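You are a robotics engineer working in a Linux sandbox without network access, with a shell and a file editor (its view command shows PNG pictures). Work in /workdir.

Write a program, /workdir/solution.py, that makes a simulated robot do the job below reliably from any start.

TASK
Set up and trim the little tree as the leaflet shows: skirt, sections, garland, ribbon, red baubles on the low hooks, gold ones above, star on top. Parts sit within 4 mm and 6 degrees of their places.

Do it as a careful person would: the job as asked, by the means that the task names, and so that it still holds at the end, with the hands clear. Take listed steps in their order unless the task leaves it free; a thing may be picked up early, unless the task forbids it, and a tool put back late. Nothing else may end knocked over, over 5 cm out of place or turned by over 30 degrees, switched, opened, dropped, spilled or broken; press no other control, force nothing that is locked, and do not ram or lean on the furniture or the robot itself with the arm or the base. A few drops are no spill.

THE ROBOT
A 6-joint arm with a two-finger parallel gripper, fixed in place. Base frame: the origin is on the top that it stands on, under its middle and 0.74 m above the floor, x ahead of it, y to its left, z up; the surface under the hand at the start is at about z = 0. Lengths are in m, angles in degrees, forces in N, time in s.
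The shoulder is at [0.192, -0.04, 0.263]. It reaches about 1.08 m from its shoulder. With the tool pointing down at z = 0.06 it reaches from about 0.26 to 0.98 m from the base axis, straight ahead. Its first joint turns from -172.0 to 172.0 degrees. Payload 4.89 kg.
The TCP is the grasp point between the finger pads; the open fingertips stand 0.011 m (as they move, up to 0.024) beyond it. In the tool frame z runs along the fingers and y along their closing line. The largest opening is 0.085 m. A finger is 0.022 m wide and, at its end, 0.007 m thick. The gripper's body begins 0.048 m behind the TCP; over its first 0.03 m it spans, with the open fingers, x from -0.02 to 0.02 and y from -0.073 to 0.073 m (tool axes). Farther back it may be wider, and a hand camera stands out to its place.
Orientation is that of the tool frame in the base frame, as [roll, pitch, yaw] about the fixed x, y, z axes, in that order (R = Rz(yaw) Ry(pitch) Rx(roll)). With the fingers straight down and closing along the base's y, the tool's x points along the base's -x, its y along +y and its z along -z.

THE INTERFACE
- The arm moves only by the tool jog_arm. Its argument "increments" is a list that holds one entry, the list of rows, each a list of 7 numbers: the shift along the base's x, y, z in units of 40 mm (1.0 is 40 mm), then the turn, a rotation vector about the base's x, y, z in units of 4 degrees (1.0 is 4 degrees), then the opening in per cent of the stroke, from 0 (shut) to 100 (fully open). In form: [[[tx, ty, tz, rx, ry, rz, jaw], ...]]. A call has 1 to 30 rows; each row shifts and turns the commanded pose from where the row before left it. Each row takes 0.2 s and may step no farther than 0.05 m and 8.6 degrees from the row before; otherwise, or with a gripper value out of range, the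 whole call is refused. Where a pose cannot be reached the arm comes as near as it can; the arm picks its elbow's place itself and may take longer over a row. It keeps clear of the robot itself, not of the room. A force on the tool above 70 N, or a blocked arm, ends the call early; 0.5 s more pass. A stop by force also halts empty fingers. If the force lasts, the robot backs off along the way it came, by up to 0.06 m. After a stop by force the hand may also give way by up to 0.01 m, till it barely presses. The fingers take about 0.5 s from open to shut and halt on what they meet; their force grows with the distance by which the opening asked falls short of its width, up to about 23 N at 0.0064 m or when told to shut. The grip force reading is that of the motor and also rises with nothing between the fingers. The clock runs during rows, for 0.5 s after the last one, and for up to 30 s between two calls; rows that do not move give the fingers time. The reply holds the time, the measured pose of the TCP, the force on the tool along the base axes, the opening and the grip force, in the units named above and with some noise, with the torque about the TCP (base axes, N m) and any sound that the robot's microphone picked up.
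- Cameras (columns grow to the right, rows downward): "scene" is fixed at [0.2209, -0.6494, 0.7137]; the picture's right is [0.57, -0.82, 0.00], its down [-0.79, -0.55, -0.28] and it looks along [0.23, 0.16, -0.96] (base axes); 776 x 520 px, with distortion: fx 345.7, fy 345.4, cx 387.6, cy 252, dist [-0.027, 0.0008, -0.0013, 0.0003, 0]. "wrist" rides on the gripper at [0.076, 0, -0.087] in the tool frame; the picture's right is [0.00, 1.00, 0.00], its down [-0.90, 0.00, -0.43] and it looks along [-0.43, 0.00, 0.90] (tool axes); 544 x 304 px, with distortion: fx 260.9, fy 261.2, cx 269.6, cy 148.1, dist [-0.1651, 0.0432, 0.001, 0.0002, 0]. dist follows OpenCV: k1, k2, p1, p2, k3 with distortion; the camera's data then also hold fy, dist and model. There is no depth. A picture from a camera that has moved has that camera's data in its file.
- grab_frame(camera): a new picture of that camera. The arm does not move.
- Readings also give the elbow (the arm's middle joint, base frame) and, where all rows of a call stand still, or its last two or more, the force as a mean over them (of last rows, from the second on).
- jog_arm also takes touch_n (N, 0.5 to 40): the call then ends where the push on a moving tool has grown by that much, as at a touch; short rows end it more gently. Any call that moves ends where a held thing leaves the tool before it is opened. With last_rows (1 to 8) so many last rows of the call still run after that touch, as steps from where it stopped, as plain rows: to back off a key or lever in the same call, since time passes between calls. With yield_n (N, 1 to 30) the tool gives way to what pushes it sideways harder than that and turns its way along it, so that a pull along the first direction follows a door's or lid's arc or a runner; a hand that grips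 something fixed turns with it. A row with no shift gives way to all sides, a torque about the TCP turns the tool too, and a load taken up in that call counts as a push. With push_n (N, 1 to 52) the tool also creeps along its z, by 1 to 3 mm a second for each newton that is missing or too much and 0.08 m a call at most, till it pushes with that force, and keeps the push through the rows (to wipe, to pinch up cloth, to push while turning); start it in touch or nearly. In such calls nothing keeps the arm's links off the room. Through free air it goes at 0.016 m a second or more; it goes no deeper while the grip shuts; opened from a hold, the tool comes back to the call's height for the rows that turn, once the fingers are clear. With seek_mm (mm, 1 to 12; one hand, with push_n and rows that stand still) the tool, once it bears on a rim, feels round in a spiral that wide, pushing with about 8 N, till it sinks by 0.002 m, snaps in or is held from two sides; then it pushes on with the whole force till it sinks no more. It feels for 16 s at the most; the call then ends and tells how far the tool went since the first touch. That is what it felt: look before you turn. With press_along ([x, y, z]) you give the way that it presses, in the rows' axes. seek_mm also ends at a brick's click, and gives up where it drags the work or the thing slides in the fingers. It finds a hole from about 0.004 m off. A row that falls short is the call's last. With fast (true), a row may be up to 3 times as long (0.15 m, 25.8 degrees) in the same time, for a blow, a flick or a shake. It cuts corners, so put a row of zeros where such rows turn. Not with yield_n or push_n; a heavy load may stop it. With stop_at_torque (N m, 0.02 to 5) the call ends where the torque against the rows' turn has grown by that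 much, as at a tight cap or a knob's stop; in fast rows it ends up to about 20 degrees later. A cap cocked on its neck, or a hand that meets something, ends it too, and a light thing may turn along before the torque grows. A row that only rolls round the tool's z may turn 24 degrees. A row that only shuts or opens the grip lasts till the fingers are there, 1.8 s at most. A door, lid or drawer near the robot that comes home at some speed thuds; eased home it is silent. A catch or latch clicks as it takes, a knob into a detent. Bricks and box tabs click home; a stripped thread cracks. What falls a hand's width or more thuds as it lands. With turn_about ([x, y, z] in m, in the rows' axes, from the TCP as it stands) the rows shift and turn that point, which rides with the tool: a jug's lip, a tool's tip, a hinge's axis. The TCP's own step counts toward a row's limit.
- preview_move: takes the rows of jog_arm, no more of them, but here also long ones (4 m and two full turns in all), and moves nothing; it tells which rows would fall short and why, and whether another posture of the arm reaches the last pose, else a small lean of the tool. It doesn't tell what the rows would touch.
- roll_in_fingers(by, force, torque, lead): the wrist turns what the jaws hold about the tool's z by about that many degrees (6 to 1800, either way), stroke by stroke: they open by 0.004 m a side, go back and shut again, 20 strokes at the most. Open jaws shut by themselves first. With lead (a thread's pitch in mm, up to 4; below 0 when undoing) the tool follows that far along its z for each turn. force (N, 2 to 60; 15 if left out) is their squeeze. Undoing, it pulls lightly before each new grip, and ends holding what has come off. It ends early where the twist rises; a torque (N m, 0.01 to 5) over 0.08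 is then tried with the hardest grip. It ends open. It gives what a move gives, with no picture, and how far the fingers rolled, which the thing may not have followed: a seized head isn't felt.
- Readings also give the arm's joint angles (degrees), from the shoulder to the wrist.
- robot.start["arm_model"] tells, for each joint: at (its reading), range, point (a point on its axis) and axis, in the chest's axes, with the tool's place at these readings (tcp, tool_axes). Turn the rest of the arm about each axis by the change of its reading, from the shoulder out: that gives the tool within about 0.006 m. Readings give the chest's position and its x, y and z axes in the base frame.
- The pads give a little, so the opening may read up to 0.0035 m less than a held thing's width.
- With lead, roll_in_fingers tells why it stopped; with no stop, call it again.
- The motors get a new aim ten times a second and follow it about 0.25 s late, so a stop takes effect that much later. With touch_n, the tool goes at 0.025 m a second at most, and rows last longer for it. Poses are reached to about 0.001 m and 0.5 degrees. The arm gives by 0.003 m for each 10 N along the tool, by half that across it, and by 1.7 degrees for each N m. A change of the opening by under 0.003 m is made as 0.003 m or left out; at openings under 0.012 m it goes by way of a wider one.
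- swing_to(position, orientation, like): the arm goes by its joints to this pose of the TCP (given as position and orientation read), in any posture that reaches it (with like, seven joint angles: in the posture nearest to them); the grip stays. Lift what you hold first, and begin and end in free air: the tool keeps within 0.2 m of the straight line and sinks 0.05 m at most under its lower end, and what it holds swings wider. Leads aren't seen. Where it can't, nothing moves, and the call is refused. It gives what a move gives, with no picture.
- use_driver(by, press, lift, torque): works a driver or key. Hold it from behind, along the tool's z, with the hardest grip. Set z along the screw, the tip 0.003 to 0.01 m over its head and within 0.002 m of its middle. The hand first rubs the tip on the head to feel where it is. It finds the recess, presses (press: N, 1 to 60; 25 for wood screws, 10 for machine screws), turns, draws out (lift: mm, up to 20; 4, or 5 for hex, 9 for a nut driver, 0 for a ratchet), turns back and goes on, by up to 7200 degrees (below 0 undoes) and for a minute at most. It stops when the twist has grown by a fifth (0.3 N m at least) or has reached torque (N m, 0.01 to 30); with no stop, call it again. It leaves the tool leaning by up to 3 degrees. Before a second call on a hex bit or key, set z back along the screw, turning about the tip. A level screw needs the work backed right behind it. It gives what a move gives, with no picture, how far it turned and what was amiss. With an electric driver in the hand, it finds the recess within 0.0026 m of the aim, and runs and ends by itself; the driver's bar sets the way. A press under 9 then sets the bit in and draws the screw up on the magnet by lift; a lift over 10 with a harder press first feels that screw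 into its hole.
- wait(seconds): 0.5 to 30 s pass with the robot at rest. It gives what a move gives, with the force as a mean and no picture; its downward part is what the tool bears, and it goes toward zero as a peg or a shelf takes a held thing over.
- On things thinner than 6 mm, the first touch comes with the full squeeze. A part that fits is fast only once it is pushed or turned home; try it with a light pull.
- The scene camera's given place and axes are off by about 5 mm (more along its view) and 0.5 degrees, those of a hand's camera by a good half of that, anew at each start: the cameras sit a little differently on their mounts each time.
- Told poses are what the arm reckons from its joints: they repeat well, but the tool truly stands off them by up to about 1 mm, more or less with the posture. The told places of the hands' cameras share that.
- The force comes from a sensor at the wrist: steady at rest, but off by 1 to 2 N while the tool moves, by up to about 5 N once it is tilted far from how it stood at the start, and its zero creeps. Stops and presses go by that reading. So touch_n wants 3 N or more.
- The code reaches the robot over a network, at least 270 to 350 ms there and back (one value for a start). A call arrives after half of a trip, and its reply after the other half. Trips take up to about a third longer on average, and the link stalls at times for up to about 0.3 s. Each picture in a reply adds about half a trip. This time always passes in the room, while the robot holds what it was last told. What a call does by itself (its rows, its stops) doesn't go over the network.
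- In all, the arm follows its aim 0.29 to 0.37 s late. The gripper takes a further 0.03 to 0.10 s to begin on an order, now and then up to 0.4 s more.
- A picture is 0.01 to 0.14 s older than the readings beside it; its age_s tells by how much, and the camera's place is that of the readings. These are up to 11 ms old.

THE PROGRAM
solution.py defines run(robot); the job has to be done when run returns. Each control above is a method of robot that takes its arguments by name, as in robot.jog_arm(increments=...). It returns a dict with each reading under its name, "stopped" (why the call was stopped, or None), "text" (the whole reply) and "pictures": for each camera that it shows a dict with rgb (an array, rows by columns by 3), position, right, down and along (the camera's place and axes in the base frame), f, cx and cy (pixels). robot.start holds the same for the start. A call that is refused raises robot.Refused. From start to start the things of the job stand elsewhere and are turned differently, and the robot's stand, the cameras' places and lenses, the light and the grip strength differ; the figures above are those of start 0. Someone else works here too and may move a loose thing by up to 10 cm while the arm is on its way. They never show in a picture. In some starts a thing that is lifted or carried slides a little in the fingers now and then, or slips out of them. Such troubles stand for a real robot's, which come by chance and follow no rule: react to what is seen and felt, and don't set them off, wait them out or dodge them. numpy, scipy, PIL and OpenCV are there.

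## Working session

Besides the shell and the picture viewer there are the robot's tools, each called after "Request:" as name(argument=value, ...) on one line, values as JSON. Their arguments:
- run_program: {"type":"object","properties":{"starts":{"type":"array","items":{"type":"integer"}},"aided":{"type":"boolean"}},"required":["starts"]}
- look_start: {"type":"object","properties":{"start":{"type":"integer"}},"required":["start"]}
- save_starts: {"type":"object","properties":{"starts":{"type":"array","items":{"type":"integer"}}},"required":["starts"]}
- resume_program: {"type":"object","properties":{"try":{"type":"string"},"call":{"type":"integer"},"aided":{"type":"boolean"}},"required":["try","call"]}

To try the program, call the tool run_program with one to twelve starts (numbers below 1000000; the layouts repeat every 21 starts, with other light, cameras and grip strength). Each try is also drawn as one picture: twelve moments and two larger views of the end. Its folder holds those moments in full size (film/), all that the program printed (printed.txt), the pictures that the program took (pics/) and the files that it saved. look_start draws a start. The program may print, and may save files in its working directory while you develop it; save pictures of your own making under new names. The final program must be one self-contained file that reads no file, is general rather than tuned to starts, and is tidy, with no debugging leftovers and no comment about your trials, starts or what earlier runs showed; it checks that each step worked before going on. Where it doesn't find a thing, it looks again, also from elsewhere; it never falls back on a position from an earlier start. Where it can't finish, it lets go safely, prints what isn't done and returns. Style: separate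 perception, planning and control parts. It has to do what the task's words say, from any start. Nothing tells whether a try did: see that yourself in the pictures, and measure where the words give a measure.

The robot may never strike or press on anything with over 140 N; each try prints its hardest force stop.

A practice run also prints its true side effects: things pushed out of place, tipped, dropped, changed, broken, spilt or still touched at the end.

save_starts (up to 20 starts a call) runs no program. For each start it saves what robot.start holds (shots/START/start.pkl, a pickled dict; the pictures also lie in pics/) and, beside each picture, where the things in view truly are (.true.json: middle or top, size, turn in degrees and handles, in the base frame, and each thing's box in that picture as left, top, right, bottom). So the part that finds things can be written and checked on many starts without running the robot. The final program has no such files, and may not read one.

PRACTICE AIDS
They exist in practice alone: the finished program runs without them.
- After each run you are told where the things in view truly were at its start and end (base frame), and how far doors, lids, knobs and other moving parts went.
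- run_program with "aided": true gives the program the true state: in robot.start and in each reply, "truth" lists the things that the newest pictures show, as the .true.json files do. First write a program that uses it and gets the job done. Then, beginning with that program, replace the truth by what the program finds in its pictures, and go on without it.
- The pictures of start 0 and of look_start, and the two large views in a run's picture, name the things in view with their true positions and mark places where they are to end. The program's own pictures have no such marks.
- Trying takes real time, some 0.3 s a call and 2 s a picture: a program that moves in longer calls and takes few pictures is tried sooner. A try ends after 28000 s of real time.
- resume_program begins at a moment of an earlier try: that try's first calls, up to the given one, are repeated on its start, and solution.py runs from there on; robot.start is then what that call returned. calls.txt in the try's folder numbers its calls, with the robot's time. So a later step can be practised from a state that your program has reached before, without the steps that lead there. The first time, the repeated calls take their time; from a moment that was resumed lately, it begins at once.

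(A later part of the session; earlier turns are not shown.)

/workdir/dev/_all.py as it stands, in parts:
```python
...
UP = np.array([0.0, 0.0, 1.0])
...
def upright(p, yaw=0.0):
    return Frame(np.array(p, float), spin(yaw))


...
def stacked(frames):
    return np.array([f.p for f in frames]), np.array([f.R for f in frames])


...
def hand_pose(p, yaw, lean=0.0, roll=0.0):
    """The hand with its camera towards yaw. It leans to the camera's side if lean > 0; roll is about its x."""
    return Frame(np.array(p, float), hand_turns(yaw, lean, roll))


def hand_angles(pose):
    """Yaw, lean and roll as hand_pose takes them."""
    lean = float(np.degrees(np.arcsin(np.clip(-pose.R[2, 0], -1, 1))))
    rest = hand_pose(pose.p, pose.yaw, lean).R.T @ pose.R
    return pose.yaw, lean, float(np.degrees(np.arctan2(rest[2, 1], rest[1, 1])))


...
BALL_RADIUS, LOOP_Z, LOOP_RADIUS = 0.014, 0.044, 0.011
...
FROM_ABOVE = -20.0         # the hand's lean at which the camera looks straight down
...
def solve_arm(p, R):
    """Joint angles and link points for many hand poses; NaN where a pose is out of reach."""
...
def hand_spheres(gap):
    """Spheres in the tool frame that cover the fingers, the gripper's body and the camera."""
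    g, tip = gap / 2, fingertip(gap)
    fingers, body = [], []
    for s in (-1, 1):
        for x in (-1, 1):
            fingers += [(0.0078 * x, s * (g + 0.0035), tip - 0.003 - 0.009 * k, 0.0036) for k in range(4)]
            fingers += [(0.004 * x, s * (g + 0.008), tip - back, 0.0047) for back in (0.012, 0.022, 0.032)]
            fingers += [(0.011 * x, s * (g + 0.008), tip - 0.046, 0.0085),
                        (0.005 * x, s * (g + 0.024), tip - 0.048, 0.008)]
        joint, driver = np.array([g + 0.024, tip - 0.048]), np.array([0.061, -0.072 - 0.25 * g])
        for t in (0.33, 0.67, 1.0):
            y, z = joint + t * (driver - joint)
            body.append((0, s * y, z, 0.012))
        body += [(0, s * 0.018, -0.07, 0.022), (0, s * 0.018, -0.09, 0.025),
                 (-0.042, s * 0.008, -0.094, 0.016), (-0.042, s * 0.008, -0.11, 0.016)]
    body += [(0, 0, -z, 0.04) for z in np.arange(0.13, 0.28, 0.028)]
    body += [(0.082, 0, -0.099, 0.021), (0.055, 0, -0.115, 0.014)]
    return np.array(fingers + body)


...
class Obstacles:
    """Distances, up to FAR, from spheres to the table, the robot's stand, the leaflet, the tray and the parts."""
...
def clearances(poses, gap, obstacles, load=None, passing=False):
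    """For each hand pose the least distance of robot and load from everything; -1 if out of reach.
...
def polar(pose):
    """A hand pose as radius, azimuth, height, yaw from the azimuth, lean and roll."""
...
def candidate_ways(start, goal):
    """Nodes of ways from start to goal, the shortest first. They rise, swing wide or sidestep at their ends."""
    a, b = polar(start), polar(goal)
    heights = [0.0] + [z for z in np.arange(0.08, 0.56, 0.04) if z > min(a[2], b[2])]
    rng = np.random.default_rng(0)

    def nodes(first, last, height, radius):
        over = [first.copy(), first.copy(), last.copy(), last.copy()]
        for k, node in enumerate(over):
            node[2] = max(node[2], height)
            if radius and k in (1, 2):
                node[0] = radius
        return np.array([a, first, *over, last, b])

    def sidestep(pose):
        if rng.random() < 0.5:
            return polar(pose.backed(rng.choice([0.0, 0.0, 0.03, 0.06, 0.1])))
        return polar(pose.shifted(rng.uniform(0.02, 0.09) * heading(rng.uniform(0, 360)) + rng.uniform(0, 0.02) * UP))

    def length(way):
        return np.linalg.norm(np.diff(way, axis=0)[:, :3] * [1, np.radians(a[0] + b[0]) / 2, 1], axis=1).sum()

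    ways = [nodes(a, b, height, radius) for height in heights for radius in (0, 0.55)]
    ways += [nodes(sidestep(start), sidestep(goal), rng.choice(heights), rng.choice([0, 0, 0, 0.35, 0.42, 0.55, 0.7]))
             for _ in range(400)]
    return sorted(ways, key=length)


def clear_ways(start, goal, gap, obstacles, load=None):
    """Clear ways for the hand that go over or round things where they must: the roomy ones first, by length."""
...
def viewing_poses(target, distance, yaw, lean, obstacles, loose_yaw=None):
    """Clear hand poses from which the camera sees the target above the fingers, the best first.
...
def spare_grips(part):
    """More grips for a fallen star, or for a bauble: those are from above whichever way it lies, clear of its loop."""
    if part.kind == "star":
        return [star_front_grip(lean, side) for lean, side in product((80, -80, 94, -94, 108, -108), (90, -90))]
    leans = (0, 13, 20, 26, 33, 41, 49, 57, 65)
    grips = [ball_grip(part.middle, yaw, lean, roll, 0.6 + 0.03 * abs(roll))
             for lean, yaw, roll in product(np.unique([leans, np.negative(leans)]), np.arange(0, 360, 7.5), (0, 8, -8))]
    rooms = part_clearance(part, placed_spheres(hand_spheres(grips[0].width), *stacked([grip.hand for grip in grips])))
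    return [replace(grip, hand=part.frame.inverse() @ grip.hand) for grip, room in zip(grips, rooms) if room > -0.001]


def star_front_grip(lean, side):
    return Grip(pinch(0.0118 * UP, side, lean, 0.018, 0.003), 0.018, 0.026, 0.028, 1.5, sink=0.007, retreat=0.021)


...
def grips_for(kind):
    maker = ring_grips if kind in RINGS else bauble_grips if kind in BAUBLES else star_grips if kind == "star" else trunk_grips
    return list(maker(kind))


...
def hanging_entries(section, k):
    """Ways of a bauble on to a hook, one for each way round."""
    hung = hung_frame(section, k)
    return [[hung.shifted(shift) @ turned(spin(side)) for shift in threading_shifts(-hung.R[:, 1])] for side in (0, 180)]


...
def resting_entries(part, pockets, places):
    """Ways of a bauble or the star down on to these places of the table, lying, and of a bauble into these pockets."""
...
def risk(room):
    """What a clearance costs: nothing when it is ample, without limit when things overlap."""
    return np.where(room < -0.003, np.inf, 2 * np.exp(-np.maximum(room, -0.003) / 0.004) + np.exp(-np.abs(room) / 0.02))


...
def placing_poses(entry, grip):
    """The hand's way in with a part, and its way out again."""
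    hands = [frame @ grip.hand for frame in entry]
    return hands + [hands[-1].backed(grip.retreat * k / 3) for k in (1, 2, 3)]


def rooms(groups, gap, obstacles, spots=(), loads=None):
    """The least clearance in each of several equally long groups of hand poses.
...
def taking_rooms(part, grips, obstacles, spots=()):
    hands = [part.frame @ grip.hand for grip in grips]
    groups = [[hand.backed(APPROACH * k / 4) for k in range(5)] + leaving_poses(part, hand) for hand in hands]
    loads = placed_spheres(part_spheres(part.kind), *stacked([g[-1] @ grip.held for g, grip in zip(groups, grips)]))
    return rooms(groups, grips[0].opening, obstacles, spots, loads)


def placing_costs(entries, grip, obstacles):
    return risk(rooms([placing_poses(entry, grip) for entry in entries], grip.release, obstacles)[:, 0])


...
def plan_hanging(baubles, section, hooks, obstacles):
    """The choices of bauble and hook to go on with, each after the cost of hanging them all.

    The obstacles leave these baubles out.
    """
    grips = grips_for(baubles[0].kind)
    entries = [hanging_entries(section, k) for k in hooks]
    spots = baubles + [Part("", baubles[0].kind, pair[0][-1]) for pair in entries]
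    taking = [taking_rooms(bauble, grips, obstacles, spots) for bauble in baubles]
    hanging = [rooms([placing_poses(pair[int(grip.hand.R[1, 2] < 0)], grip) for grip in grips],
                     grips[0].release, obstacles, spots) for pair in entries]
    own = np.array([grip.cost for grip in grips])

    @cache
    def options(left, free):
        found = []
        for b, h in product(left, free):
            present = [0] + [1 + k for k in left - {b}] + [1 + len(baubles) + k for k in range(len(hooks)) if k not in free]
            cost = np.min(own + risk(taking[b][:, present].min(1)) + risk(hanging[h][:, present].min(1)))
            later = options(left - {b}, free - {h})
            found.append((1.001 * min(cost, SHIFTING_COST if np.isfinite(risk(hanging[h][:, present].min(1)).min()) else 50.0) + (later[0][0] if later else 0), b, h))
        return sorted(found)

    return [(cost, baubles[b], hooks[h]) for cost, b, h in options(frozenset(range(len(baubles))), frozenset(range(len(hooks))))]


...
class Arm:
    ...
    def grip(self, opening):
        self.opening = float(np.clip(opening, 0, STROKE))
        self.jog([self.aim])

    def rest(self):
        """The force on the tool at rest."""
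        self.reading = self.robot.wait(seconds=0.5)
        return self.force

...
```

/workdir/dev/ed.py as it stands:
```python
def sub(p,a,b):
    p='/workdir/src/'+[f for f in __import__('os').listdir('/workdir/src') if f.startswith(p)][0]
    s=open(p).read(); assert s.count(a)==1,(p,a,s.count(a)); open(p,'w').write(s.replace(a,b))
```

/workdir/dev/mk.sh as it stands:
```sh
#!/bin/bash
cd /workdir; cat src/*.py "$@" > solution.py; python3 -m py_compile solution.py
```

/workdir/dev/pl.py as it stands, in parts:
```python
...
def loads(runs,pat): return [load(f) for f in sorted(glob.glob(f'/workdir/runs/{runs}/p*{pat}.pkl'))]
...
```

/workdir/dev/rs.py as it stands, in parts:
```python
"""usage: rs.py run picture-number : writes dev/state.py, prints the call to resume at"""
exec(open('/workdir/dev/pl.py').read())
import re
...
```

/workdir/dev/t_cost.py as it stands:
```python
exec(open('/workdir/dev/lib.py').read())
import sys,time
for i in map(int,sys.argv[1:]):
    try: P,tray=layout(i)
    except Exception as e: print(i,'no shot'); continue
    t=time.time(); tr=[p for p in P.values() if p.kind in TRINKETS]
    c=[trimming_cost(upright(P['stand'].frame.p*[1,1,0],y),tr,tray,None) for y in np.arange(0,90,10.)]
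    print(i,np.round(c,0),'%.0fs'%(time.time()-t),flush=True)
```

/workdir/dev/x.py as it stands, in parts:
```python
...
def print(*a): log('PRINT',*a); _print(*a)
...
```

Request:
run_program(starts=[30,35,37,39,40,42], aided=true)

```text
start 30: the program ran to its end; ended at 715 s after 275 calls; force stops 0; side effects: none; picture: runs/032_start30/film.png
truly, at the start (base frame, m): little tree stand middle [0.292, -0.491, 0.047], turned 113.0 degrees; mini red bauble middle [0.21, -0.36, 0.034], turned 96.0 degrees; mini red bauble middle [0.206, -0.314, 0.034], turned 96.0 degrees; large tree section middle [0.297, -0.923, 0.047], turned 109.0 degrees; mini red bauble middle [0.201, -0.268, 0.034], turned 96.0 degrees; mini red bauble middle [0.196, -0.223, 0.034], turned 96.0 degrees; small tree section middle [0.449, -0.056, 0.05], turned 96.0 degrees; mini gold bauble middle [0.165, -0.365, 0.034], turned 96.0 degrees; mini gold bauble middle [0.16, -0.319, 0.034], turned 96.0 degrees; wired bead garland middle [0.222, -0.662, 0.005], turned 91.0 degrees; mini gold bauble middle [0.155, -0.273, 0.034], turned 96.0 degrees; mini gold bauble middle [0.15, -0.228, 0.034], turned 96.0 degrees; middle tree section middle [0.405, -0.272, 0.044], turned 86.0 degrees; wired ribbon hoop middle [0.187, -0.064, 0.009], turned 93.0 degrees; star topper middle [0.167, -0.175, 0.049], turned 96.0 degrees; little tree skirt middle [0.431, -0.671, 0.022], turned 89.0 degrees
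truly, at the end (base frame, m): mini red bauble middle [0.346, -0.328, 0.01], turned 135.0 degrees; large tree section middle [0.292, -0.492, 0.117], turned 110.0 degrees; mini red bauble middle [0.18, -0.533, 0.051], turned -70.0 degrees; mini red bauble middle [0.196, -0.225, 0.034], turned 96.0 degrees; small tree section middle [0.292, -0.491, 0.262], turned 89.0 degrees; mini gold bauble middle [0.165, -0.367, 0.034], turned 96.0 degrees; mini gold bauble middle [0.16, -0.321, 0.034], turned 96.0 degrees; wired bead garland middle [0.291, -0.492, 0.11], turned -143.0 degrees; mini gold bauble middle [0.155, -0.275, 0.034], turned 96.0 degrees; mini gold bauble middle [0.151, -0.229, 0.034], turned 96.0 degrees; middle tree section middle [0.292, -0.492, 0.188], turned 111.0 degrees; wired ribbon hoop middle [0.292, -0.49, 0.184], turned -49.0 degrees; star topper middle [0.168, -0.177, 0.049], turned 96.0 degrees; little tree skirt middle [0.292, -0.493, 0.023], turned 93.0 degrees; bauble holder middle [0.178, -0.273, 0.014], turned 96.0 degrees
Trouble: the red bauble 1 slipped out of the fingers.
Trouble: there is no place to look from.
Trouble: there is no place to look from.
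Trouble: there is no place to look from.
Trouble: there is no place to look from.
Trouble: there is no place to look from.
Trouble: there is no place to look from.
Trouble: there is no place to look from.
Trouble: there is no place to look from.
Trouble: there is no place to look from.
Trouble: there is no place to look from.
Trouble: there is no place to look from.
Trouble: there is no place to look from.
Trouble: there is no place to look from.
Giving up: the same step keeps failing.
Not in place: red bauble 1, red bauble 4, gold bauble 1, gold bauble 2, gold bauble 3, gold bauble 4, star.

start 35: the program ran to its end; ended at 1091 s after 408 calls; force stops 0; side effects: none; picture: runs/032_start35/film.png
truly, at the start (base frame, m): little tree stand middle [0.287, -0.516, 0.047], turned 98.0 degrees; mini red bauble middle [0.261, -0.399, 0.034], turned 88.0 degrees; mini red bauble middle [0.262, -0.353, 0.034], turned 88.0 degrees; large tree section middle [0.341, -0.907, 0.047], turned 97.0 degrees; mini red bauble middle [0.264, -0.307, 0.034], turned 88.0 degrees; mini red bauble middle [0.265, -0.261, 0.034], turned 88.0 degrees; small tree section middle [0.46, -0.059, 0.05], turned 82.0 degrees; mini gold bauble middle [0.215, -0.398, 0.034], turned 88.0 degrees; mini gold bauble middle [0.216, -0.352, 0.034], turned 88.0 degrees; wired bead garland middle [0.224, -0.665, 0.005], turned 86.0 degrees; mini gold bauble middle [0.218, -0.306, 0.034], turned 88.0 degrees; mini gold bauble middle [0.219, -0.26, 0.034], turned 88.0 degrees; middle tree section middle [0.425, -0.285, 0.044], turned 90.0 degrees; wired ribbon hoop middle [0.253, -0.069, 0.009], turned 72.0 degrees; star topper middle [0.244, -0.21, 0.049], turned 88.0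 degrees; little tree skirt middle [0.453, -0.66, 0.022], turned 91.0 degrees
truly, at the end (base frame, m): little tree stand middle [0.287, -0.516, 0.047], turned 98.0 degrees; mini red bauble middle [0.26, -0.398, 0.034], turned 88.0 degrees; mini red bauble middle [0.264, -0.35, 0.033], turned 97.0 degrees; large tree section middle [0.287, -0.517, 0.117], turned 107.0 degrees; mini red bauble middle [0.263, -0.307, 0.034], turned 88.0 degrees; mini red bauble middle [0.265, -0.261, 0.034], turned 88.0 degrees; small tree section middle [0.286, -0.517, 0.262], turned 74.0 degrees; mini gold bauble middle [0.215, -0.41, 0.023], turned 149.0 degrees; mini gold bauble middle [0.215, -0.35, 0.034], turned 86.0 degrees; wired bead garland middle [0.287, -0.516, 0.11], turned -167.0 degrees; mini gold bauble middle [0.218, -0.305, 0.034], turned 88.0 degrees; mini gold bauble middle [0.219, -0.259, 0.034], turned 88.0 degrees; middle tree section middle [0.287, -0.517, 0.188], turned 108.0 degrees; wired ribbon hoop middle [0.288, -0.517, 0.184], turned 63.0 degrees; star topper middle [0.244, -0.21, 0.049], turned 88.0 degrees; little tree skirt middle [0.286, -0.515, 0.023], turned 98.0 degrees
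Trouble: the hand was held up on its way.
Trouble: the hand met something on its way to the red bauble 2.
Trouble: there is no way to grip the red bauble 2.
Trouble: there is no way to grip the red bauble 2.
Trouble: there is no way to grip the red bauble 2.
Trouble: there is no way to grip the red bauble 2.
Trouble: there is no way to grip the red bauble 2.
Trouble: there is no way to grip the red bauble 2.
Trouble: there is no way to grip the red bauble 2.
Trouble: there is no way to grip the red bauble 2.
Trouble: there is no way to grip the red bauble 2.
Trouble: there is no way to grip the red bauble 2.
Trouble: there is no way to grip the red bauble 2.
Trouble: there is no way to grip the red bauble 2.
Trouble: there is no way to grip the red bauble 2.
Trouble: there is no way to grip the red bauble 2.
Giving up: the same step keeps failing.
Not in place: red bauble 1, red bauble 2, red bauble 3, red bauble 4, gold bauble 1, gold bauble 2, gold bauble 3, gold bauble 4, star.

start 37: the program ran to its end; ended at 1447 s after 572 calls; force stops 0; side effects: none; picture: runs/032_start37/film.png
truly, at the start (base frame, m): little tree stand middle [0.352, -0.475, 0.047], turned 102.0 degrees; mini red bauble middle [0.265, -0.349, 0.034], turned 107.0 degrees; mini red bauble middle [0.252, -0.305, 0.034], turned 107.0 degrees; large tree section middle [0.392, -0.902, 0.047], turned 95.0 degrees; mini red bauble middle [0.238, -0.261, 0.034], turned 107.0 degrees; mini red bauble middle [0.225, -0.217, 0.034], turned 107.0 degrees; small tree section middle [0.466, -0.041, 0.05], turned 90.0 degrees; mini gold bauble middle [0.221, -0.362, 0.034], turned 107.0 degrees; mini gold bauble middle [0.208, -0.318, 0.034], turned 107.0 degrees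; wired bead garland middle [0.22, -0.649, 0.005], turned 87.0 degrees; mini gold bauble middle [0.194, -0.274, 0.034], turned 107.0 degrees; mini gold bauble middle [0.181, -0.23, 0.034], turned 107.0 degrees; middle tree section middle [0.425, -0.285, 0.044], turned 90.0 degrees; wired ribbon hoop middle [0.302, -0.043, 0.009], turned 75.0 degrees; star topper middle [0.189, -0.176, 0.049], turned 107.0 degrees; little tree skirt middle [0.416, -0.661, 0.022], turned 79.0 degrees
truly, at the end (base frame, m): mini red bauble middle [0.426, -0.38, 0.051], turned 142.0 degrees; mini red bauble middle [0.16, -0.447, 0.011], turned 107.0 degrees; large tree section middle [0.352, -0.475, 0.117], turned 52.0 degrees; mini red bauble middle [0.226, -0.219, 0.034], turned 106.0 degrees; small tree section middle [0.351, -0.475, 0.262], turned 88.0 degrees; mini gold bauble middle [0.221, -0.364, 0.034], turned 107.0 degrees; mini gold bauble middle [0.208, -0.32, 0.034], turned 107.0 degrees; wired bead garland middle [0.351, -0.475, 0.11], turned 64.0 degrees; mini gold bauble middle [0.195, -0.276, 0.034], turned 106.0 degrees; mini gold bauble middle [0.182, -0.232, 0.034], turned 107.0 degrees; middle tree section middle [0.351, -0.475, 0.188], turned 51.0 degrees; wired ribbon hoop middle [0.352, -0.473, 0.184], turned -68.0 degrees; star topper middle [0.189, -0.177, 0.049], turned 107.0 degrees; little tree skirt middle [0.352, -0.474, 0.023], turned 84.0 degrees
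Trouble: the red bauble 2 slipped out of the fingers.
Trouble: there is no way to grip the red bauble 2.
Trouble: there is no way to grip the red bauble 2.
Trouble: there is no way to grip the red bauble 2.
Trouble: there is no way to grip the red bauble 2.
Trouble: there is no way to grip the red bauble 2.
Trouble: there is no way to grip the red bauble 2.
Trouble: there is no way to grip the red bauble 2.
Trouble: there is no way to grip the red bauble 2.
Trouble: there is no way to grip the red bauble 2.
Trouble: there is no way to grip the red bauble 2.
Trouble: there is no way to grip the red bauble 2.
Trouble: there is no way to grip the red bauble 2.
Trouble: there is no way to grip the red bauble 2.
Giving up: the same step keeps failing.
Not in place: red bauble 2, red bauble 4, gold bauble 1, gold bauble 2, gold bauble 3, gold bauble 4, star.

start 39: the program ran to its end; ended at 1518 s after 757 calls; force stops 0; side effects: none; picture: runs/032_start39/film.png
truly, at the start (base frame, m): little tree stand middle [0.337, -0.492, 0.047], turned 70.0 degrees; mini red bauble middle [0.184, -0.417, 0.034], turned 111.0 degrees; mini red bauble middle [0.167, -0.374, 0.034], turned 111.0 degrees; large tree section middle [0.31, -0.912, 0.047], turned 72.0 degrees; mini red bauble middle [0.151, -0.331, 0.034], turned 111.0 degrees; mini red bauble middle [0.134, -0.288, 0.034], turned 111.0 degrees; small tree section middle [0.467, -0.032, 0.05], turned 88.0 degrees; mini gold bauble middle [0.141, -0.434, 0.034], turned 111.0 degrees; mini gold bauble middle [0.124, -0.391, 0.034], turned 111.0 degrees; wired bead garland middle [0.2, -0.651, 0.005], turned 92.0 degrees; mini gold bauble middle [0.108, -0.348, 0.034], turned 111.0 degrees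; mini gold bauble middle [0.091, -0.305, 0.034], turned 111.0 degrees; middle tree section middle [0.376, -0.275, 0.044], turned 95.0 degrees; wired ribbon hoop middle [0.291, -0.001, 0.009], turned 98.0 degrees; star topper middle [0.094, -0.25, 0.049], turned 111.0 degrees; little tree skirt middle [0.413, -0.66, 0.022], turned 91.0 degrees
truly, at the end (base frame, m): mini red bauble middle [0.219, -0.513, 0.051], turned 101.0 degrees; mini red bauble middle [0.456, -0.471, 0.051], turned -81.0 degrees; large tree section middle [0.337, -0.492, 0.117], turned 100.0 degrees; mini red bauble middle [0.317, -0.373, 0.051], turned -170.0 degrees; mini red bauble middle [0.358, -0.611, 0.051], turned 10.0 degrees; small tree section middle [0.337, -0.492, 0.262], turned 93.0 degrees; mini gold bauble middle [0.243, -0.508, 0.125], turned -80.0 degrees; mini gold bauble middle [0.321, -0.398, 0.125], turned 10.0 degrees; wired bead garland middle [0.336, -0.492, 0.109], turned 101.0 degrees; mini gold bauble middle [0.432, -0.476, 0.125], turned 100.0 degrees; mini gold bauble middle [0.353, -0.586, 0.125], turned 10.0 degrees; middle tree section middle [0.337, -0.492, 0.188], turned 100.0 degrees; wired ribbon hoop middle [0.337, -0.494, 0.184], turned -157.0 degrees; star topper middle [0.153, -0.251, 0.013], turned 111.0 degrees; little tree skirt middle [0.336, -0.493, 0.023], turned 88.0 degrees
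Trouble: the red bauble 2 slipped out of the fingers.
Trouble: the gold bauble 2 slipped out of the fingers.
Trouble: the star slipped out of the fingers.
Trouble: there is no way to grip the star.
Trouble: there is no way to grip the star.
Trouble: there is no way to grip the star.
Trouble: there is no way to grip the star.
Trouble: there is no way to grip the star.
Trouble: there is no way to grip the star.
Giving up: the same step keeps failing.
Not in place: star.

start 40: the program ran to its end; ended at 1483 s after 693 calls; force stops 0; side effects: none; picture: runs/032_start40/film.png
truly, at the start (base frame, m): little tree stand middle [0.312, -0.466, 0.047], turned 89.0 degrees; mini red bauble middle [0.218, -0.376, 0.034], turned 92.0 degrees; mini red bauble middle [0.216, -0.33, 0.034], turned 92.0 degrees; large tree section middle [0.353, -0.92, 0.047], turned 110.0 degrees; mini red bauble middle [0.215, -0.284, 0.034], turned 92.0 degrees; mini red bauble middle [0.213, -0.238, 0.034], turned 92.0 degrees; small tree section middle [0.468, -0.058, 0.05], turned 104.0 degrees; mini gold bauble middle [0.172, -0.377, 0.034], turned 92.0 degrees; mini gold bauble middle [0.17, -0.331, 0.034], turned 92.0 degrees; wired bead garland middle [0.213, -0.661, 0.005], turned 92.0 degrees; mini gold bauble middle [0.169, -0.285, 0.034], turned 92.0 degrees; mini gold bauble middle [0.167, -0.239, 0.034], turned 92.0 degrees; middle tree section middle [0.436, -0.28, 0.044], turned 91.0 degrees; wired ribbon hoop middle [0.285, -0.048, 0.009], turned 109.0 degrees; star topper middle [0.189, -0.188, 0.049], turned 92.0 degrees; little tree skirt middle [0.39, -0.66, 0.022], turned 86.0 degrees
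truly, at the end (base frame, m): mini red bauble middle [0.27, -0.353, 0.051], turned 21.0 degrees; mini red bauble middle [0.354, -0.579, 0.051], turned 21.0 degrees; large tree section middle [0.312, -0.466, 0.117], turned 110.0 degrees; mini red bauble middle [0.425, -0.425, 0.051], turned -69.0 degrees; mini red bauble middle [0.199, -0.508, 0.051], turned -69.0 degrees; small tree section middle [0.312, -0.466, 0.262], turned 103.0 degrees; mini gold bauble middle [0.222, -0.499, 0.125], turned 101.0 degrees; mini gold bauble middle [0.278, -0.377, 0.125], turned -160.0 degrees; wired bead garland middle [0.312, -0.467, 0.11], turned 112.0 degrees; mini gold bauble middle [0.401, -0.434, 0.125], turned 110.0 degrees; mini gold bauble middle [0.344, -0.556, 0.125], turned -163.0 degrees; middle tree section middle [0.311, -0.466, 0.188], turned 110.0 degrees; wired ribbon hoop middle [0.313, -0.467, 0.184], turned 54.0 degrees; star topper middle [0.312, -0.467, 0.333], turned -72.0 degrees; little tree skirt middle [0.313, -0.468, 0.023], turned 91.0 degrees
Trouble: the red bauble 3 slipped out of the fingers.
Trouble: the gold bauble 4 slipped out of the fingers.
Trouble: the star slipped out of the fingers.
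The tree is set up and trimmed.

start 42: the program ran to its end; ended at 1372 s after 656 calls; force stops 0; side effects: none; picture: runs/032_start42/film.png
truly, at the start (base frame, m): little tree stand middle [0.369, -0.496, 0.047], turned 82.0 degrees; mini red bauble middle [0.247, -0.433, 0.034], turned 110.0 degrees; mini red bauble middle [0.232, -0.39, 0.034], turned 110.0 degrees; large tree section middle [0.298, -0.888, 0.047], turned 93.0 degrees; mini red bauble middle [0.216, -0.346, 0.034], turned 110.0 degrees; mini red bauble middle [0.2, -0.303, 0.034], turned 110.0 degrees; small tree section middle [0.47, -0.042, 0.05], turned 102.0 degrees; mini gold bauble middle [0.204, -0.449, 0.034], turned 110.0 degrees; mini gold bauble middle [0.188, -0.405, 0.034], turned 110.0 degrees; wired bead garland middle [0.204, -0.636, 0.005], turned 84.0 degrees; mini gold bauble middle [0.173, -0.362, 0.034], turned 110.0 degrees; mini gold bauble middle [0.157, -0.319, 0.034], turned 110.0 degrees; middle tree section middle [0.419, -0.277, 0.044], turned 91.0 degrees; wired ribbon hoop middle [0.302, -0.06, 0.009], turned 53.0 degrees; star topper middle [0.161, -0.264, 0.049], turned 110.0 degrees; little tree skirt middle [0.388, -0.665, 0.022], turned 84.0 degrees
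truly, at the end (base frame, m): mini red bauble middle [0.278, -0.417, 0.051], turned 49.0 degrees; mini red bauble middle [0.448, -0.405, 0.051], turned -40.0 degrees; large tree section middle [0.369, -0.496, 0.117], turned 49.0 degrees; mini red bauble middle [0.461, -0.575, 0.051], turned -130.0 degrees; mini red bauble middle [0.291, -0.587, 0.051], turned -41.0 degrees; small tree section middle [0.369, -0.496, 0.262], turned 103.0 degrees; mini gold bauble middle [0.443, -0.558, 0.125], turned -127.0 degrees; mini gold bauble middle [0.431, -0.423, 0.125], turned 140.0 degrees; wired bead garland middle [0.37, -0.495, 0.11], turned -52.0 degrees; mini gold bauble middle [0.296, -0.435, 0.125], turned -130.0 degrees; mini gold bauble middle [0.308, -0.57, 0.125], turned -40.0 degrees; middle tree section middle [0.37, -0.496, 0.188], turned 140.0 degrees; wired ribbon hoop middle [0.369, -0.495, 0.184], turned 129.0 degrees; star topper middle [0.369, -0.496, 0.333], turned -137.0 degrees; little tree skirt middle [0.368, -0.495, 0.023], turned 87.0 degrees
Trouble: the garland slipped out of the fingers.
Trouble: the red bauble 3 slipped out of the fingers.
Trouble: the gold bauble 1 slipped out of the fingers.
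Trouble: the star slipped out of the fingers.
The tree is set up and trimmed.
```

```bash
cd /workdir; for s in 30 35 37 39; do echo "## $s"; grep -n -m1 -B7 -A16 "Trouble" runs/032_start$s/log.txt | cut -c1-170 | sed 's/  */ /g'; done | head -52; cat > /tmp/t7.py <<'E'
exec(open('/workdir/dev/pl.py').read())
for run,name,L,places in (('029_start37','red 3',upright([ 0.1083, -0.8037,  0.],4.0),([0.416,-0.661,0],[0.392,-0.902,0],[0.22,-0.649,0],[0.425,-0.285,0],[0.302,-0.043,0],[0.466,-0.041,0])),):
    v=loads(run,'*'+name.split()[0]+'*')[-1]; P=v.parts; s=P[name]
    ob=Obstacles([p for p in P.values() if p is not s],v.tray,L)
    ent=hanging_entries(P['large'],2)
    rests=resting_entries(s,[],np.array(places))
    grips=grips_for('red')
    later = np.array([grip.cost + placing_costs(ent, grip, ob).min() for grip in grips])
    print(np.round([np.min(later + risk(taking_rooms(replace(s, frame=rest[-1]), grips, ob)[:, 0])) for rest in rests],1).reshape(6,-1))
E
python3 /tmp/t7.py
```

```text
## 30
184- jog {'touch_n': 5} t 537.5 [0.2233, -0.3518, 0.0301] left [-0.2 -0.2 0.7] F [0.9, -1.8, -0.2] gap 0.034 None
185- shut to 0.028
186- # p059_red_take_gauge t 541.7 hand [ 0.242 -0.337 0.049] [-145. -68. 4.]
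187- fix red OK 0.73/51 [ 0.2275 -0.3492 0.0233] yaw 96.7 tilt 2.8 err -2 -1 -2 y1 tilt 3/2 change [-0.6 1.1 -0.5] [-1.6 0.2 0.2]
188-NOTE drop red bauble 1 0.32 [ 0.3062 -0.3529 0.0939] tree [ 0.2919 -0.492 ]
189- shut to 0.0
190-NOTE slip at [ 0.3194 -0.3403 0.1196] from [ 0.2101 -0.3632 0.0056]
191:PRINT Trouble: the red bauble 1 slipped out of the fingers.
192- jog {'touch_n': 10} t 552.2 [0.3194, -0.3403, 0.16] left [ 0. 0. -0.4] F [-0.2, -1.0, 0.0] gap 0.0 None
193-PRINT Trouble: there is no place to look from.
194- jog {'touch_n': 10} t 565.0 [0.3193, -0.3399, 0.1996] left [ 0.1 -0.4 0.4] F [0.1, -1.6, -0.4] gap 0.0 None
195-PRINT Trouble: there is no place to look from.
196- jog {'touch_n': 10} t 578.0 [0.3194, -0.3397, 0.2398] left [-0.1 -0.2 -0.2] F [0.5, -1.4, -0.9] gap 0.0 None
197-PRINT Trouble: there is no place to look from.
198- jog {'touch_n': 10} t 590.5 [0.3194, -0.3395, 0.2794] left [ 0. -0.2 0.4] F [-0.3, -1.8, -0.5] gap 0.0 None
199-PRINT Trouble: there is no place to look from.
200- jog {'touch_n': 10} t 603.0 [0.3193, -0.34, 0.3191] left [0.1 0.5 0.3] F [-0.4, -1.7, -0.4] gap 0.0 None
201-PRINT Trouble: there is no place to look from.
202- jog {'touch_n': 10} t 615.5 [0.3192, -0.3398, 0.3591] left [ 0.1 -0.2 0. ] F [0.1, -1.7, -0.1] gap 0.0 None
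203-PRINT Trouble: there is no place to look from.
204- jog {'touch_n': 10} t 628.0 [0.3192, -0.3395, 0.3997] left [ 0. -0.3 -0.6] F [0.0, -1.6, -0.7] gap 0.0 None
205-PRINT Trouble: there is no place to look from.
206- jog {'touch_n': 10} t 640.3 [0.3191, -0.3396, 0.4391] left [0.1 0.1 0.6] F [0.0, -1.4, -0.3] gap 0.0 None
207-PRINT Trouble: there is no place to look from.
## 35
141- # p045_red_take_gauge t 419.6 hand [ 0.246 -0.352 0.069] [178. 28. 0.]
142- !! MOVED p045_red_take_gauge large tree section [0. 0. 0. 3.] 0
143- !! MOVED p045_red_take_gauge small tree section [0. 0. 0. 3.] 0
144- !! MOVED p045_red_take_gauge middle tree section [1. 0. 0. 3.] 0
145- fix red OK 0.54/45 [ 0.252 -0.352 0.0356] yaw 87.0 tilt 1.8 err 2 0 -1 y-1 tilt 2/1 change [ 0.2 -0.1 -0.4] [ 2.2 -2.1 -0.5]
146- # p046_red_bring_gauge t 423.9 hand [ 0.208 -0.378 0.074] [122. 28. 2.]
147- fix red OK 0.58/45 [ 0.2107 -0.3849 0.0406] yaw 30.5 tilt 1.4 err 2 -2 -1 y-0 tilt 1/0 change [ 0.1 -1.1 -0.1] [-1.3 0.4 0.4]
148:PRINT Trouble: the hand was held up on its way.
149- jog {'touch_n': 10} t 432.7 [0.2136, -0.3893, 0.0919] left [ 0.6 -0.2 4.1] F [1.1, 0.9, -2.0] gap 0.0279 None
150- jog {'touch_n': 5} t 439.0 [0.2555, -0.352, 0.0612] left [ 0.4 0.1 -61.2] F [0.3, 2.8, 0.6] gap 0.0279 stopped in row 9: the force on the tool changed by as m
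151- # p047_red_build_check_tree t 451.2 hand [ 0.242 -0.516 0.392] [ -0. -20. -0.]
152- !! MOVED p047_red_build_check_tree large tree section [ 0. -1. 0. -15.] 0
153- !! MOVED p047_red_build_check_tree small tree section [ 0. -1. 0. -14.] 0
154- !! MOVED p047_red_build_check_tree middle tree section [ 0. -1. 0. -14.] 0
155- # p048_red_build_check_tree t 458.8 hand [ 0.332 -0.516 0.393] [180. -20. 0.]
156- fix large OK 0.75/96 [ 0.2864 -0.5175 0.0701] yaw 108.3 tilt 0.0 err -1 -1 -0 y0 tilt 0/0 
157-== red t 458.8 cpu 46
158- # p049_red_locate_sight t 464.6 hand [ 0.246 -0.343 0.133] [150. 20. -0.]
159- # p050_red_locate_sight t 469.0 hand [ 0.262 -0.334 0.133] [90. 20. 0.]
160- # p051_red_locate_sight t 473.3 hand [ 0.28 -0.343 0.133] [30. 20. -0.]
161- fix ball OK 0.79/120 [ 0.2617 -0.353 0.0059] yaw -0.0 tilt 0.0 err -2 -3 1 tilt 0/12 
162- # p052_red_locate_sight t 476.6 hand [ 0.278 -0.344 0.111] [30. 20. 0.]
163- # p053_red_locate_sight t 481.9 hand [ 0.252 -0.336 0.111] [120. 20. -0.]
164- # p054_red_locate_sight t 491.1 hand [ 0.255 -0.343 0.113] [-60. -0. 0.]
## 37
146- jog {'touch_n': 5} t 447.0 [0.2629, -0.3029, 0.0358] left [-0.8 0.6 0.7] F [-1.6, -1.4, 0.0] gap 0.0343 None
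[[inf inf inf inf inf inf inf inf inf inf inf inf]
 [inf inf inf inf inf inf inf inf inf inf inf inf]
 [inf inf inf 5.9 5.9 inf inf inf inf inf inf inf]
 [inf inf inf 3.7 3.7 inf 5.9 5.9 inf inf inf inf]
 [3.7 3.7 inf 3.7 3.7 inf 5.9 5.9 inf inf inf inf]
 [3.7 3.7 inf 3.7 3.7 inf 5.9 5.9 inf inf inf inf]]
```

```bash
cd /workdir; cat > /tmp/t8.py <<'E'
exec(open('/workdir/dev/pl.py').read())
v=loads('032_start30','059*')[0]; P=v.parts
ob=Obstacles(list(P.values()),v.tray)
print(grep:=[l for l in open('/workdir/runs/032_start30/calls.txt')][-8:])
E
python3 /tmp/t8.py; grep -c "preview refused" runs/032_start30/log.txt; tail -5 runs/032_start30/log.txt | cut -c1-200; cat > /tmp/e.py <<'E'

def run(robot):
    print(robot.start['text'][:500])
E
grep -n "552\.\|565\." runs/032_start30/calls.txt; dev/mk.sh /tmp/e.py
```

```text
['268 665.8 s jog_arm\n', '269 677.6 s jog_arm\n', '270 689.4 s jog_arm\n', '271 700.4 s jog_arm\n', '272 711.4 s jog_arm\n', '273 711.8 s preview_move\n', '274 714.8 s jog_arm\n', '275 715.1 s grab_frame\n']
0
     jog {'touch_n': 10} t 711.4 [0.3195, -0.3401, 0.6774] left [-0.4  0.2 -0.1] F [-0.6, -1.7, -0.5] gap 0.0 None
  # p060_final_run_stand_back t 714.8 hand [ 0.291 -0.237  0.433] [-90. -60.  -0.]
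PRINT Not in place: red bauble 1, red bauble 4, gold bauble 1, gold bauble 2, gold bauble 3, gold bauble 4, star.
FINAL bauble tilts [0, 1]
END t 714.8 cpu 176
259:259 552.2 s jog_arm
260:260 565.0 s jog_arm
```

```bash
cd /workdir; cat > /tmp/t8.py <<'E'
exec(open('/workdir/dev/pl.py').read())
v=loads('032_start30','059*')[0]; P=v.parts
ob=Obstacles(list(P.values()),v.tray)
w=loads('032_start30','060*')[0]
# search for the start orientation: lean -68 at some yaw
for yaw in range(-180,180,30):
    s=hand_pose([0.3194,-0.3403,0.2398],yaw,-68,3)
    gs=viewing_poses(np.array([0.292,-0.492,0.1]),0.4,0,FROM_ABOVE,ob)
    t=time.time()
    print(yaw,np.round(solve_arm(*stacked([s]))[0][0]),np.round(clearances([s],0,ob,None,True),3),np.round(polar(s)[3]),np.round(hand_angles(gs[0])),np.round(solve_arm(*stacked([gs[0]]))[0][0]),next(clear_ways(s,gs[0],0,ob),None) is not None,round(time.time()-t,1))
E
python3 /tmp/t8.py
```

```text
-180 [-47.  27.  98.  68. 136. -23.] [0.04] 233.0 [  0. -20.  -0.] [-94.  -0. 100.  98.  70.  86.] True 0.1
-150 [-42.  17. 119. 103. 153. -53.] [-1.] 263.0 [  0. -20.  -0.] [-94.  -0. 100.  98.  70.  86.] False 1.1
-120 [ -41.   23.  140.  196.  154. -124.] [0.04] 293.0 [  0. -20.  -0.] [-94.  -0. 100.  98.  70.  86.] False 1.1
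-90 [ -55.   30.  153.  247.  120. -166.] [0.04] 323.0 [  0. -20.  -0.] [-94.  -0. 100.  98.  70.  86.] False 1.4
-60 [-89.  36. 165. 265.  60. 168.] [-1.] -7.0 [  0. -20.  -0.] [-94.  -0. 100.  98.  70.  86.] False 0.7
-30 [-109.    6.  164.  189.   23.  111.] [-1.] 23.0 [  0. -20.  -0.] [-94.  -0. 100.  98.  70.  86.] False 1.0
0 [-106.   -1.  140.   99.   29.   47.] [-1.] 53.0 [  0. -20.  -0.] [-94.  -0. 100.  98.  70.  86.] True 0.0
30 [-98.  14. 117.  73.  46.  24.] [0.022] 83.0 [  0. -20.  -0.] [-94.  -0. 100.  98.  70.  86.] True 0.1
60 [-87.  26.  99.  60.  63.  13.] [-0.011] 113.0 [  0. -20.  -0.] [-94.  -0. 100.  98.  70.  86.] True 0.0
90 [-77.  33.  86.  52.  81.   5.] [-0.013] 143.0 [  0. -20.  -0.] [-94.  -0. 100.  98.  70.  86.] True 0.1
120 [-66.  37.  81.  50.  99.  -2.] [0.024] 173.0 [  0. -20.  -0.] [-94.  -0. 100.  98.  70.  86.] True 0.1
150 [-56.  34.  85.  54. 117. -11.] [0.04] 203.0 [  0. -20.  -0.] [-94.  -0. 100.  98.  70.  86.] True 0.1
```

```bash
cd /workdir; python3 - <<'E'
exec(open('/workdir/dev/ed.py').read())
sub('30','''    """Nodes of ways from start to goal, the shortest first. They rise, swing wide or sidestep at their ends."""''',
 '''    """Nodes of ways from start to goal, the shortest first. They rise, swing wide, straighten the hand or sidestep."""''')
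sub('30','''    def nodes(first, last, height, radius):
        over = [first.copy(), first.copy(), last.copy(), last.copy()]
        for k, node in enumerate(over):
            node[2] = max(node[2], height)
            if radius and k in (1, 2):
                node[0] = radius
        return np.array([a, first, *over, last, b])
''','''    def nodes(first, last, height, radius, straighten):
        way = np.array([a, first, first, first, last, last, last, b])
        way[2:6, 2] = np.maximum(way[2:6, 2], height)
        if radius:
            way[3:5, 0] = radius
        if straighten:
            way[3:5, 4:] = 0.0
        return way
''')
sub('30','''        return np.linalg.norm(np.diff(way, axis=0)[:, :3] * [1, np.radians(a[0] + b[0]) / 2, 1], axis=1).sum()

    ways = [nodes(a, b, height, radius) for height in heights for radius in (0, 0.55)]
    ways += [nodes(sidestep(start), sidestep(goal), rng.choice(heights), rng.choice([0, 0, 0, 0.35, 0.42, 0.55, 0.7]))
             for _ in range(400)]
''','''        steps = np.diff(way, axis=0)
        return np.linalg.norm(steps[:, :3] * [1, np.radians(a[0] + b[0]) / 2, 1], axis=1).sum() + 0.001 * np.abs(steps[:, 4]).sum()

    ways = [nodes(a, b, *style) for style in product(heights, (0, 0.55), (False, True))]
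    ways += [nodes(sidestep(start), sidestep(goal), rng.choice(heights), rng.choice([0, 0, 0, 0.35, 0.42, 0.55, 0.7]), k % 3 == 0)
             for k in range(400)]
''')
sub('30','''        for t in (0.33, 0.67, 1.0):
            y, z = joint + t * (driver - joint)
            body.append((0, s * y, z, 0.012))
''','''        for t, x, radius in ((0.2, -0.005, 0.009), (0.2, 0.005, 0.009), (0.4, 0, 0.012), (0.7, 0, 0.012), (1.0, 0, 0.012)):
            y, z = joint + t * (driver - joint)
            body.append((x, s * y, z, radius))
''')
sub('35','''    hanging = [rooms([placing_poses(pair[int(grip.hand.R[1, 2] < 0)], grip) for grip in grips],
                     grips[0].release, obstacles, spots) for pair in entries]
''','''    hanging = [rooms([placing_poses(pair[int(grip.hand.R[1, 2] < 0)], grip) for grip in grips], grips[0].release, obstacles, spots,
                     np.array([[(*frame(BALL_RADIUS * UP), BALL_RADIUS) for frame in pair[0]]])) for pair in entries]
''')
sub('35','''def star_front_grip(lean, side):
''','''def star_front_grip(lean, side):
    """By the sleeve, under the points."""
''')
sub('35','''        return [star_front_grip(lean, side) for lean, side in product((80, -80, 94, -94, 108, -108), (90, -90))]
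''','''        return [star_front_grip(way * lean, side + askew)
                for lean, way, side, askew in product((68, 80, 94, 108, 122), (1, -1), (90, -90), (0, 12, -12, 24, -24))]
''')
E
python3 /tmp/t8.py | cut -c1-20,70-;  (python3 dev/t_cost.py 0 4 6 7 > /tmp/a1.txt & python3 dev/t_cost.py 9 13 14 19 > /tmp/a2.txt; wait); cat /tmp/a1.txt /tmp/a2.txt
```

```text
-180 [-47.  27.  98.94.  -0. 100.  98.  70.  86.] True 0.1
-150 [-42.  17. 119.4.  -0. 100.  98.  70.  86.] False 1.3
-120 [ -41.   23.  10.] [-94.  -0. 100.  98.  70.  86.] True 0.1
-90 [ -55.   30.  15.] [-94.  -0. 100.  98.  70.  86.] True 0.1
-60 [-89.  36. 165.   -0. 100.  98.  70.  86.] False 0.8
-30 [-109.    6.  16 [-94.  -0. 100.  98.  70.  86.] False 1.2
0 [-106.   -1.  140.-94.  -0. 100.  98.  70.  86.] True 0.1
30 [-98.  14. 117.  .  -0. 100.  98.  70.  86.] True 0.1
60 [-87.  26.  99.  94.  -0. 100.  98.  70.  86.] True 0.0
90 [-77.  33.  86.  94.  -0. 100.  98.  70.  86.] True 0.1
120 [-66.  37.  81. 94.  -0. 100.  98.  70.  86.] True 0.1
150 [-56.  34.  85. 4.  -0. 100.  98.  70.  86.] True 0.1
0 [24. 22. 22. 22. 22. 21. 22. 24. 25.] 26s
4 [24. 24. 24. 24. 24. 24. 24. 23. 24.] 21s
6 [31. 31. 31. 32. 32. 32. 32. 32. 32.] 21s
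7 [22. 23. 23. 23. 23. 23. 24. 23. 22.] 19s
9 [ 25.  24.  24.  25.  25.  70. 116.  27.  26.] 21s
13 [ 26.  26.  24.  25.  25.  71. 116.  27.  25.] 21s
14 [29. 28. 31. 74. 31. 74. 74. 29. 29.] 24s
19 [31. 30. 29. 71. 29. 72. 72. 30. 30.] 21s
```

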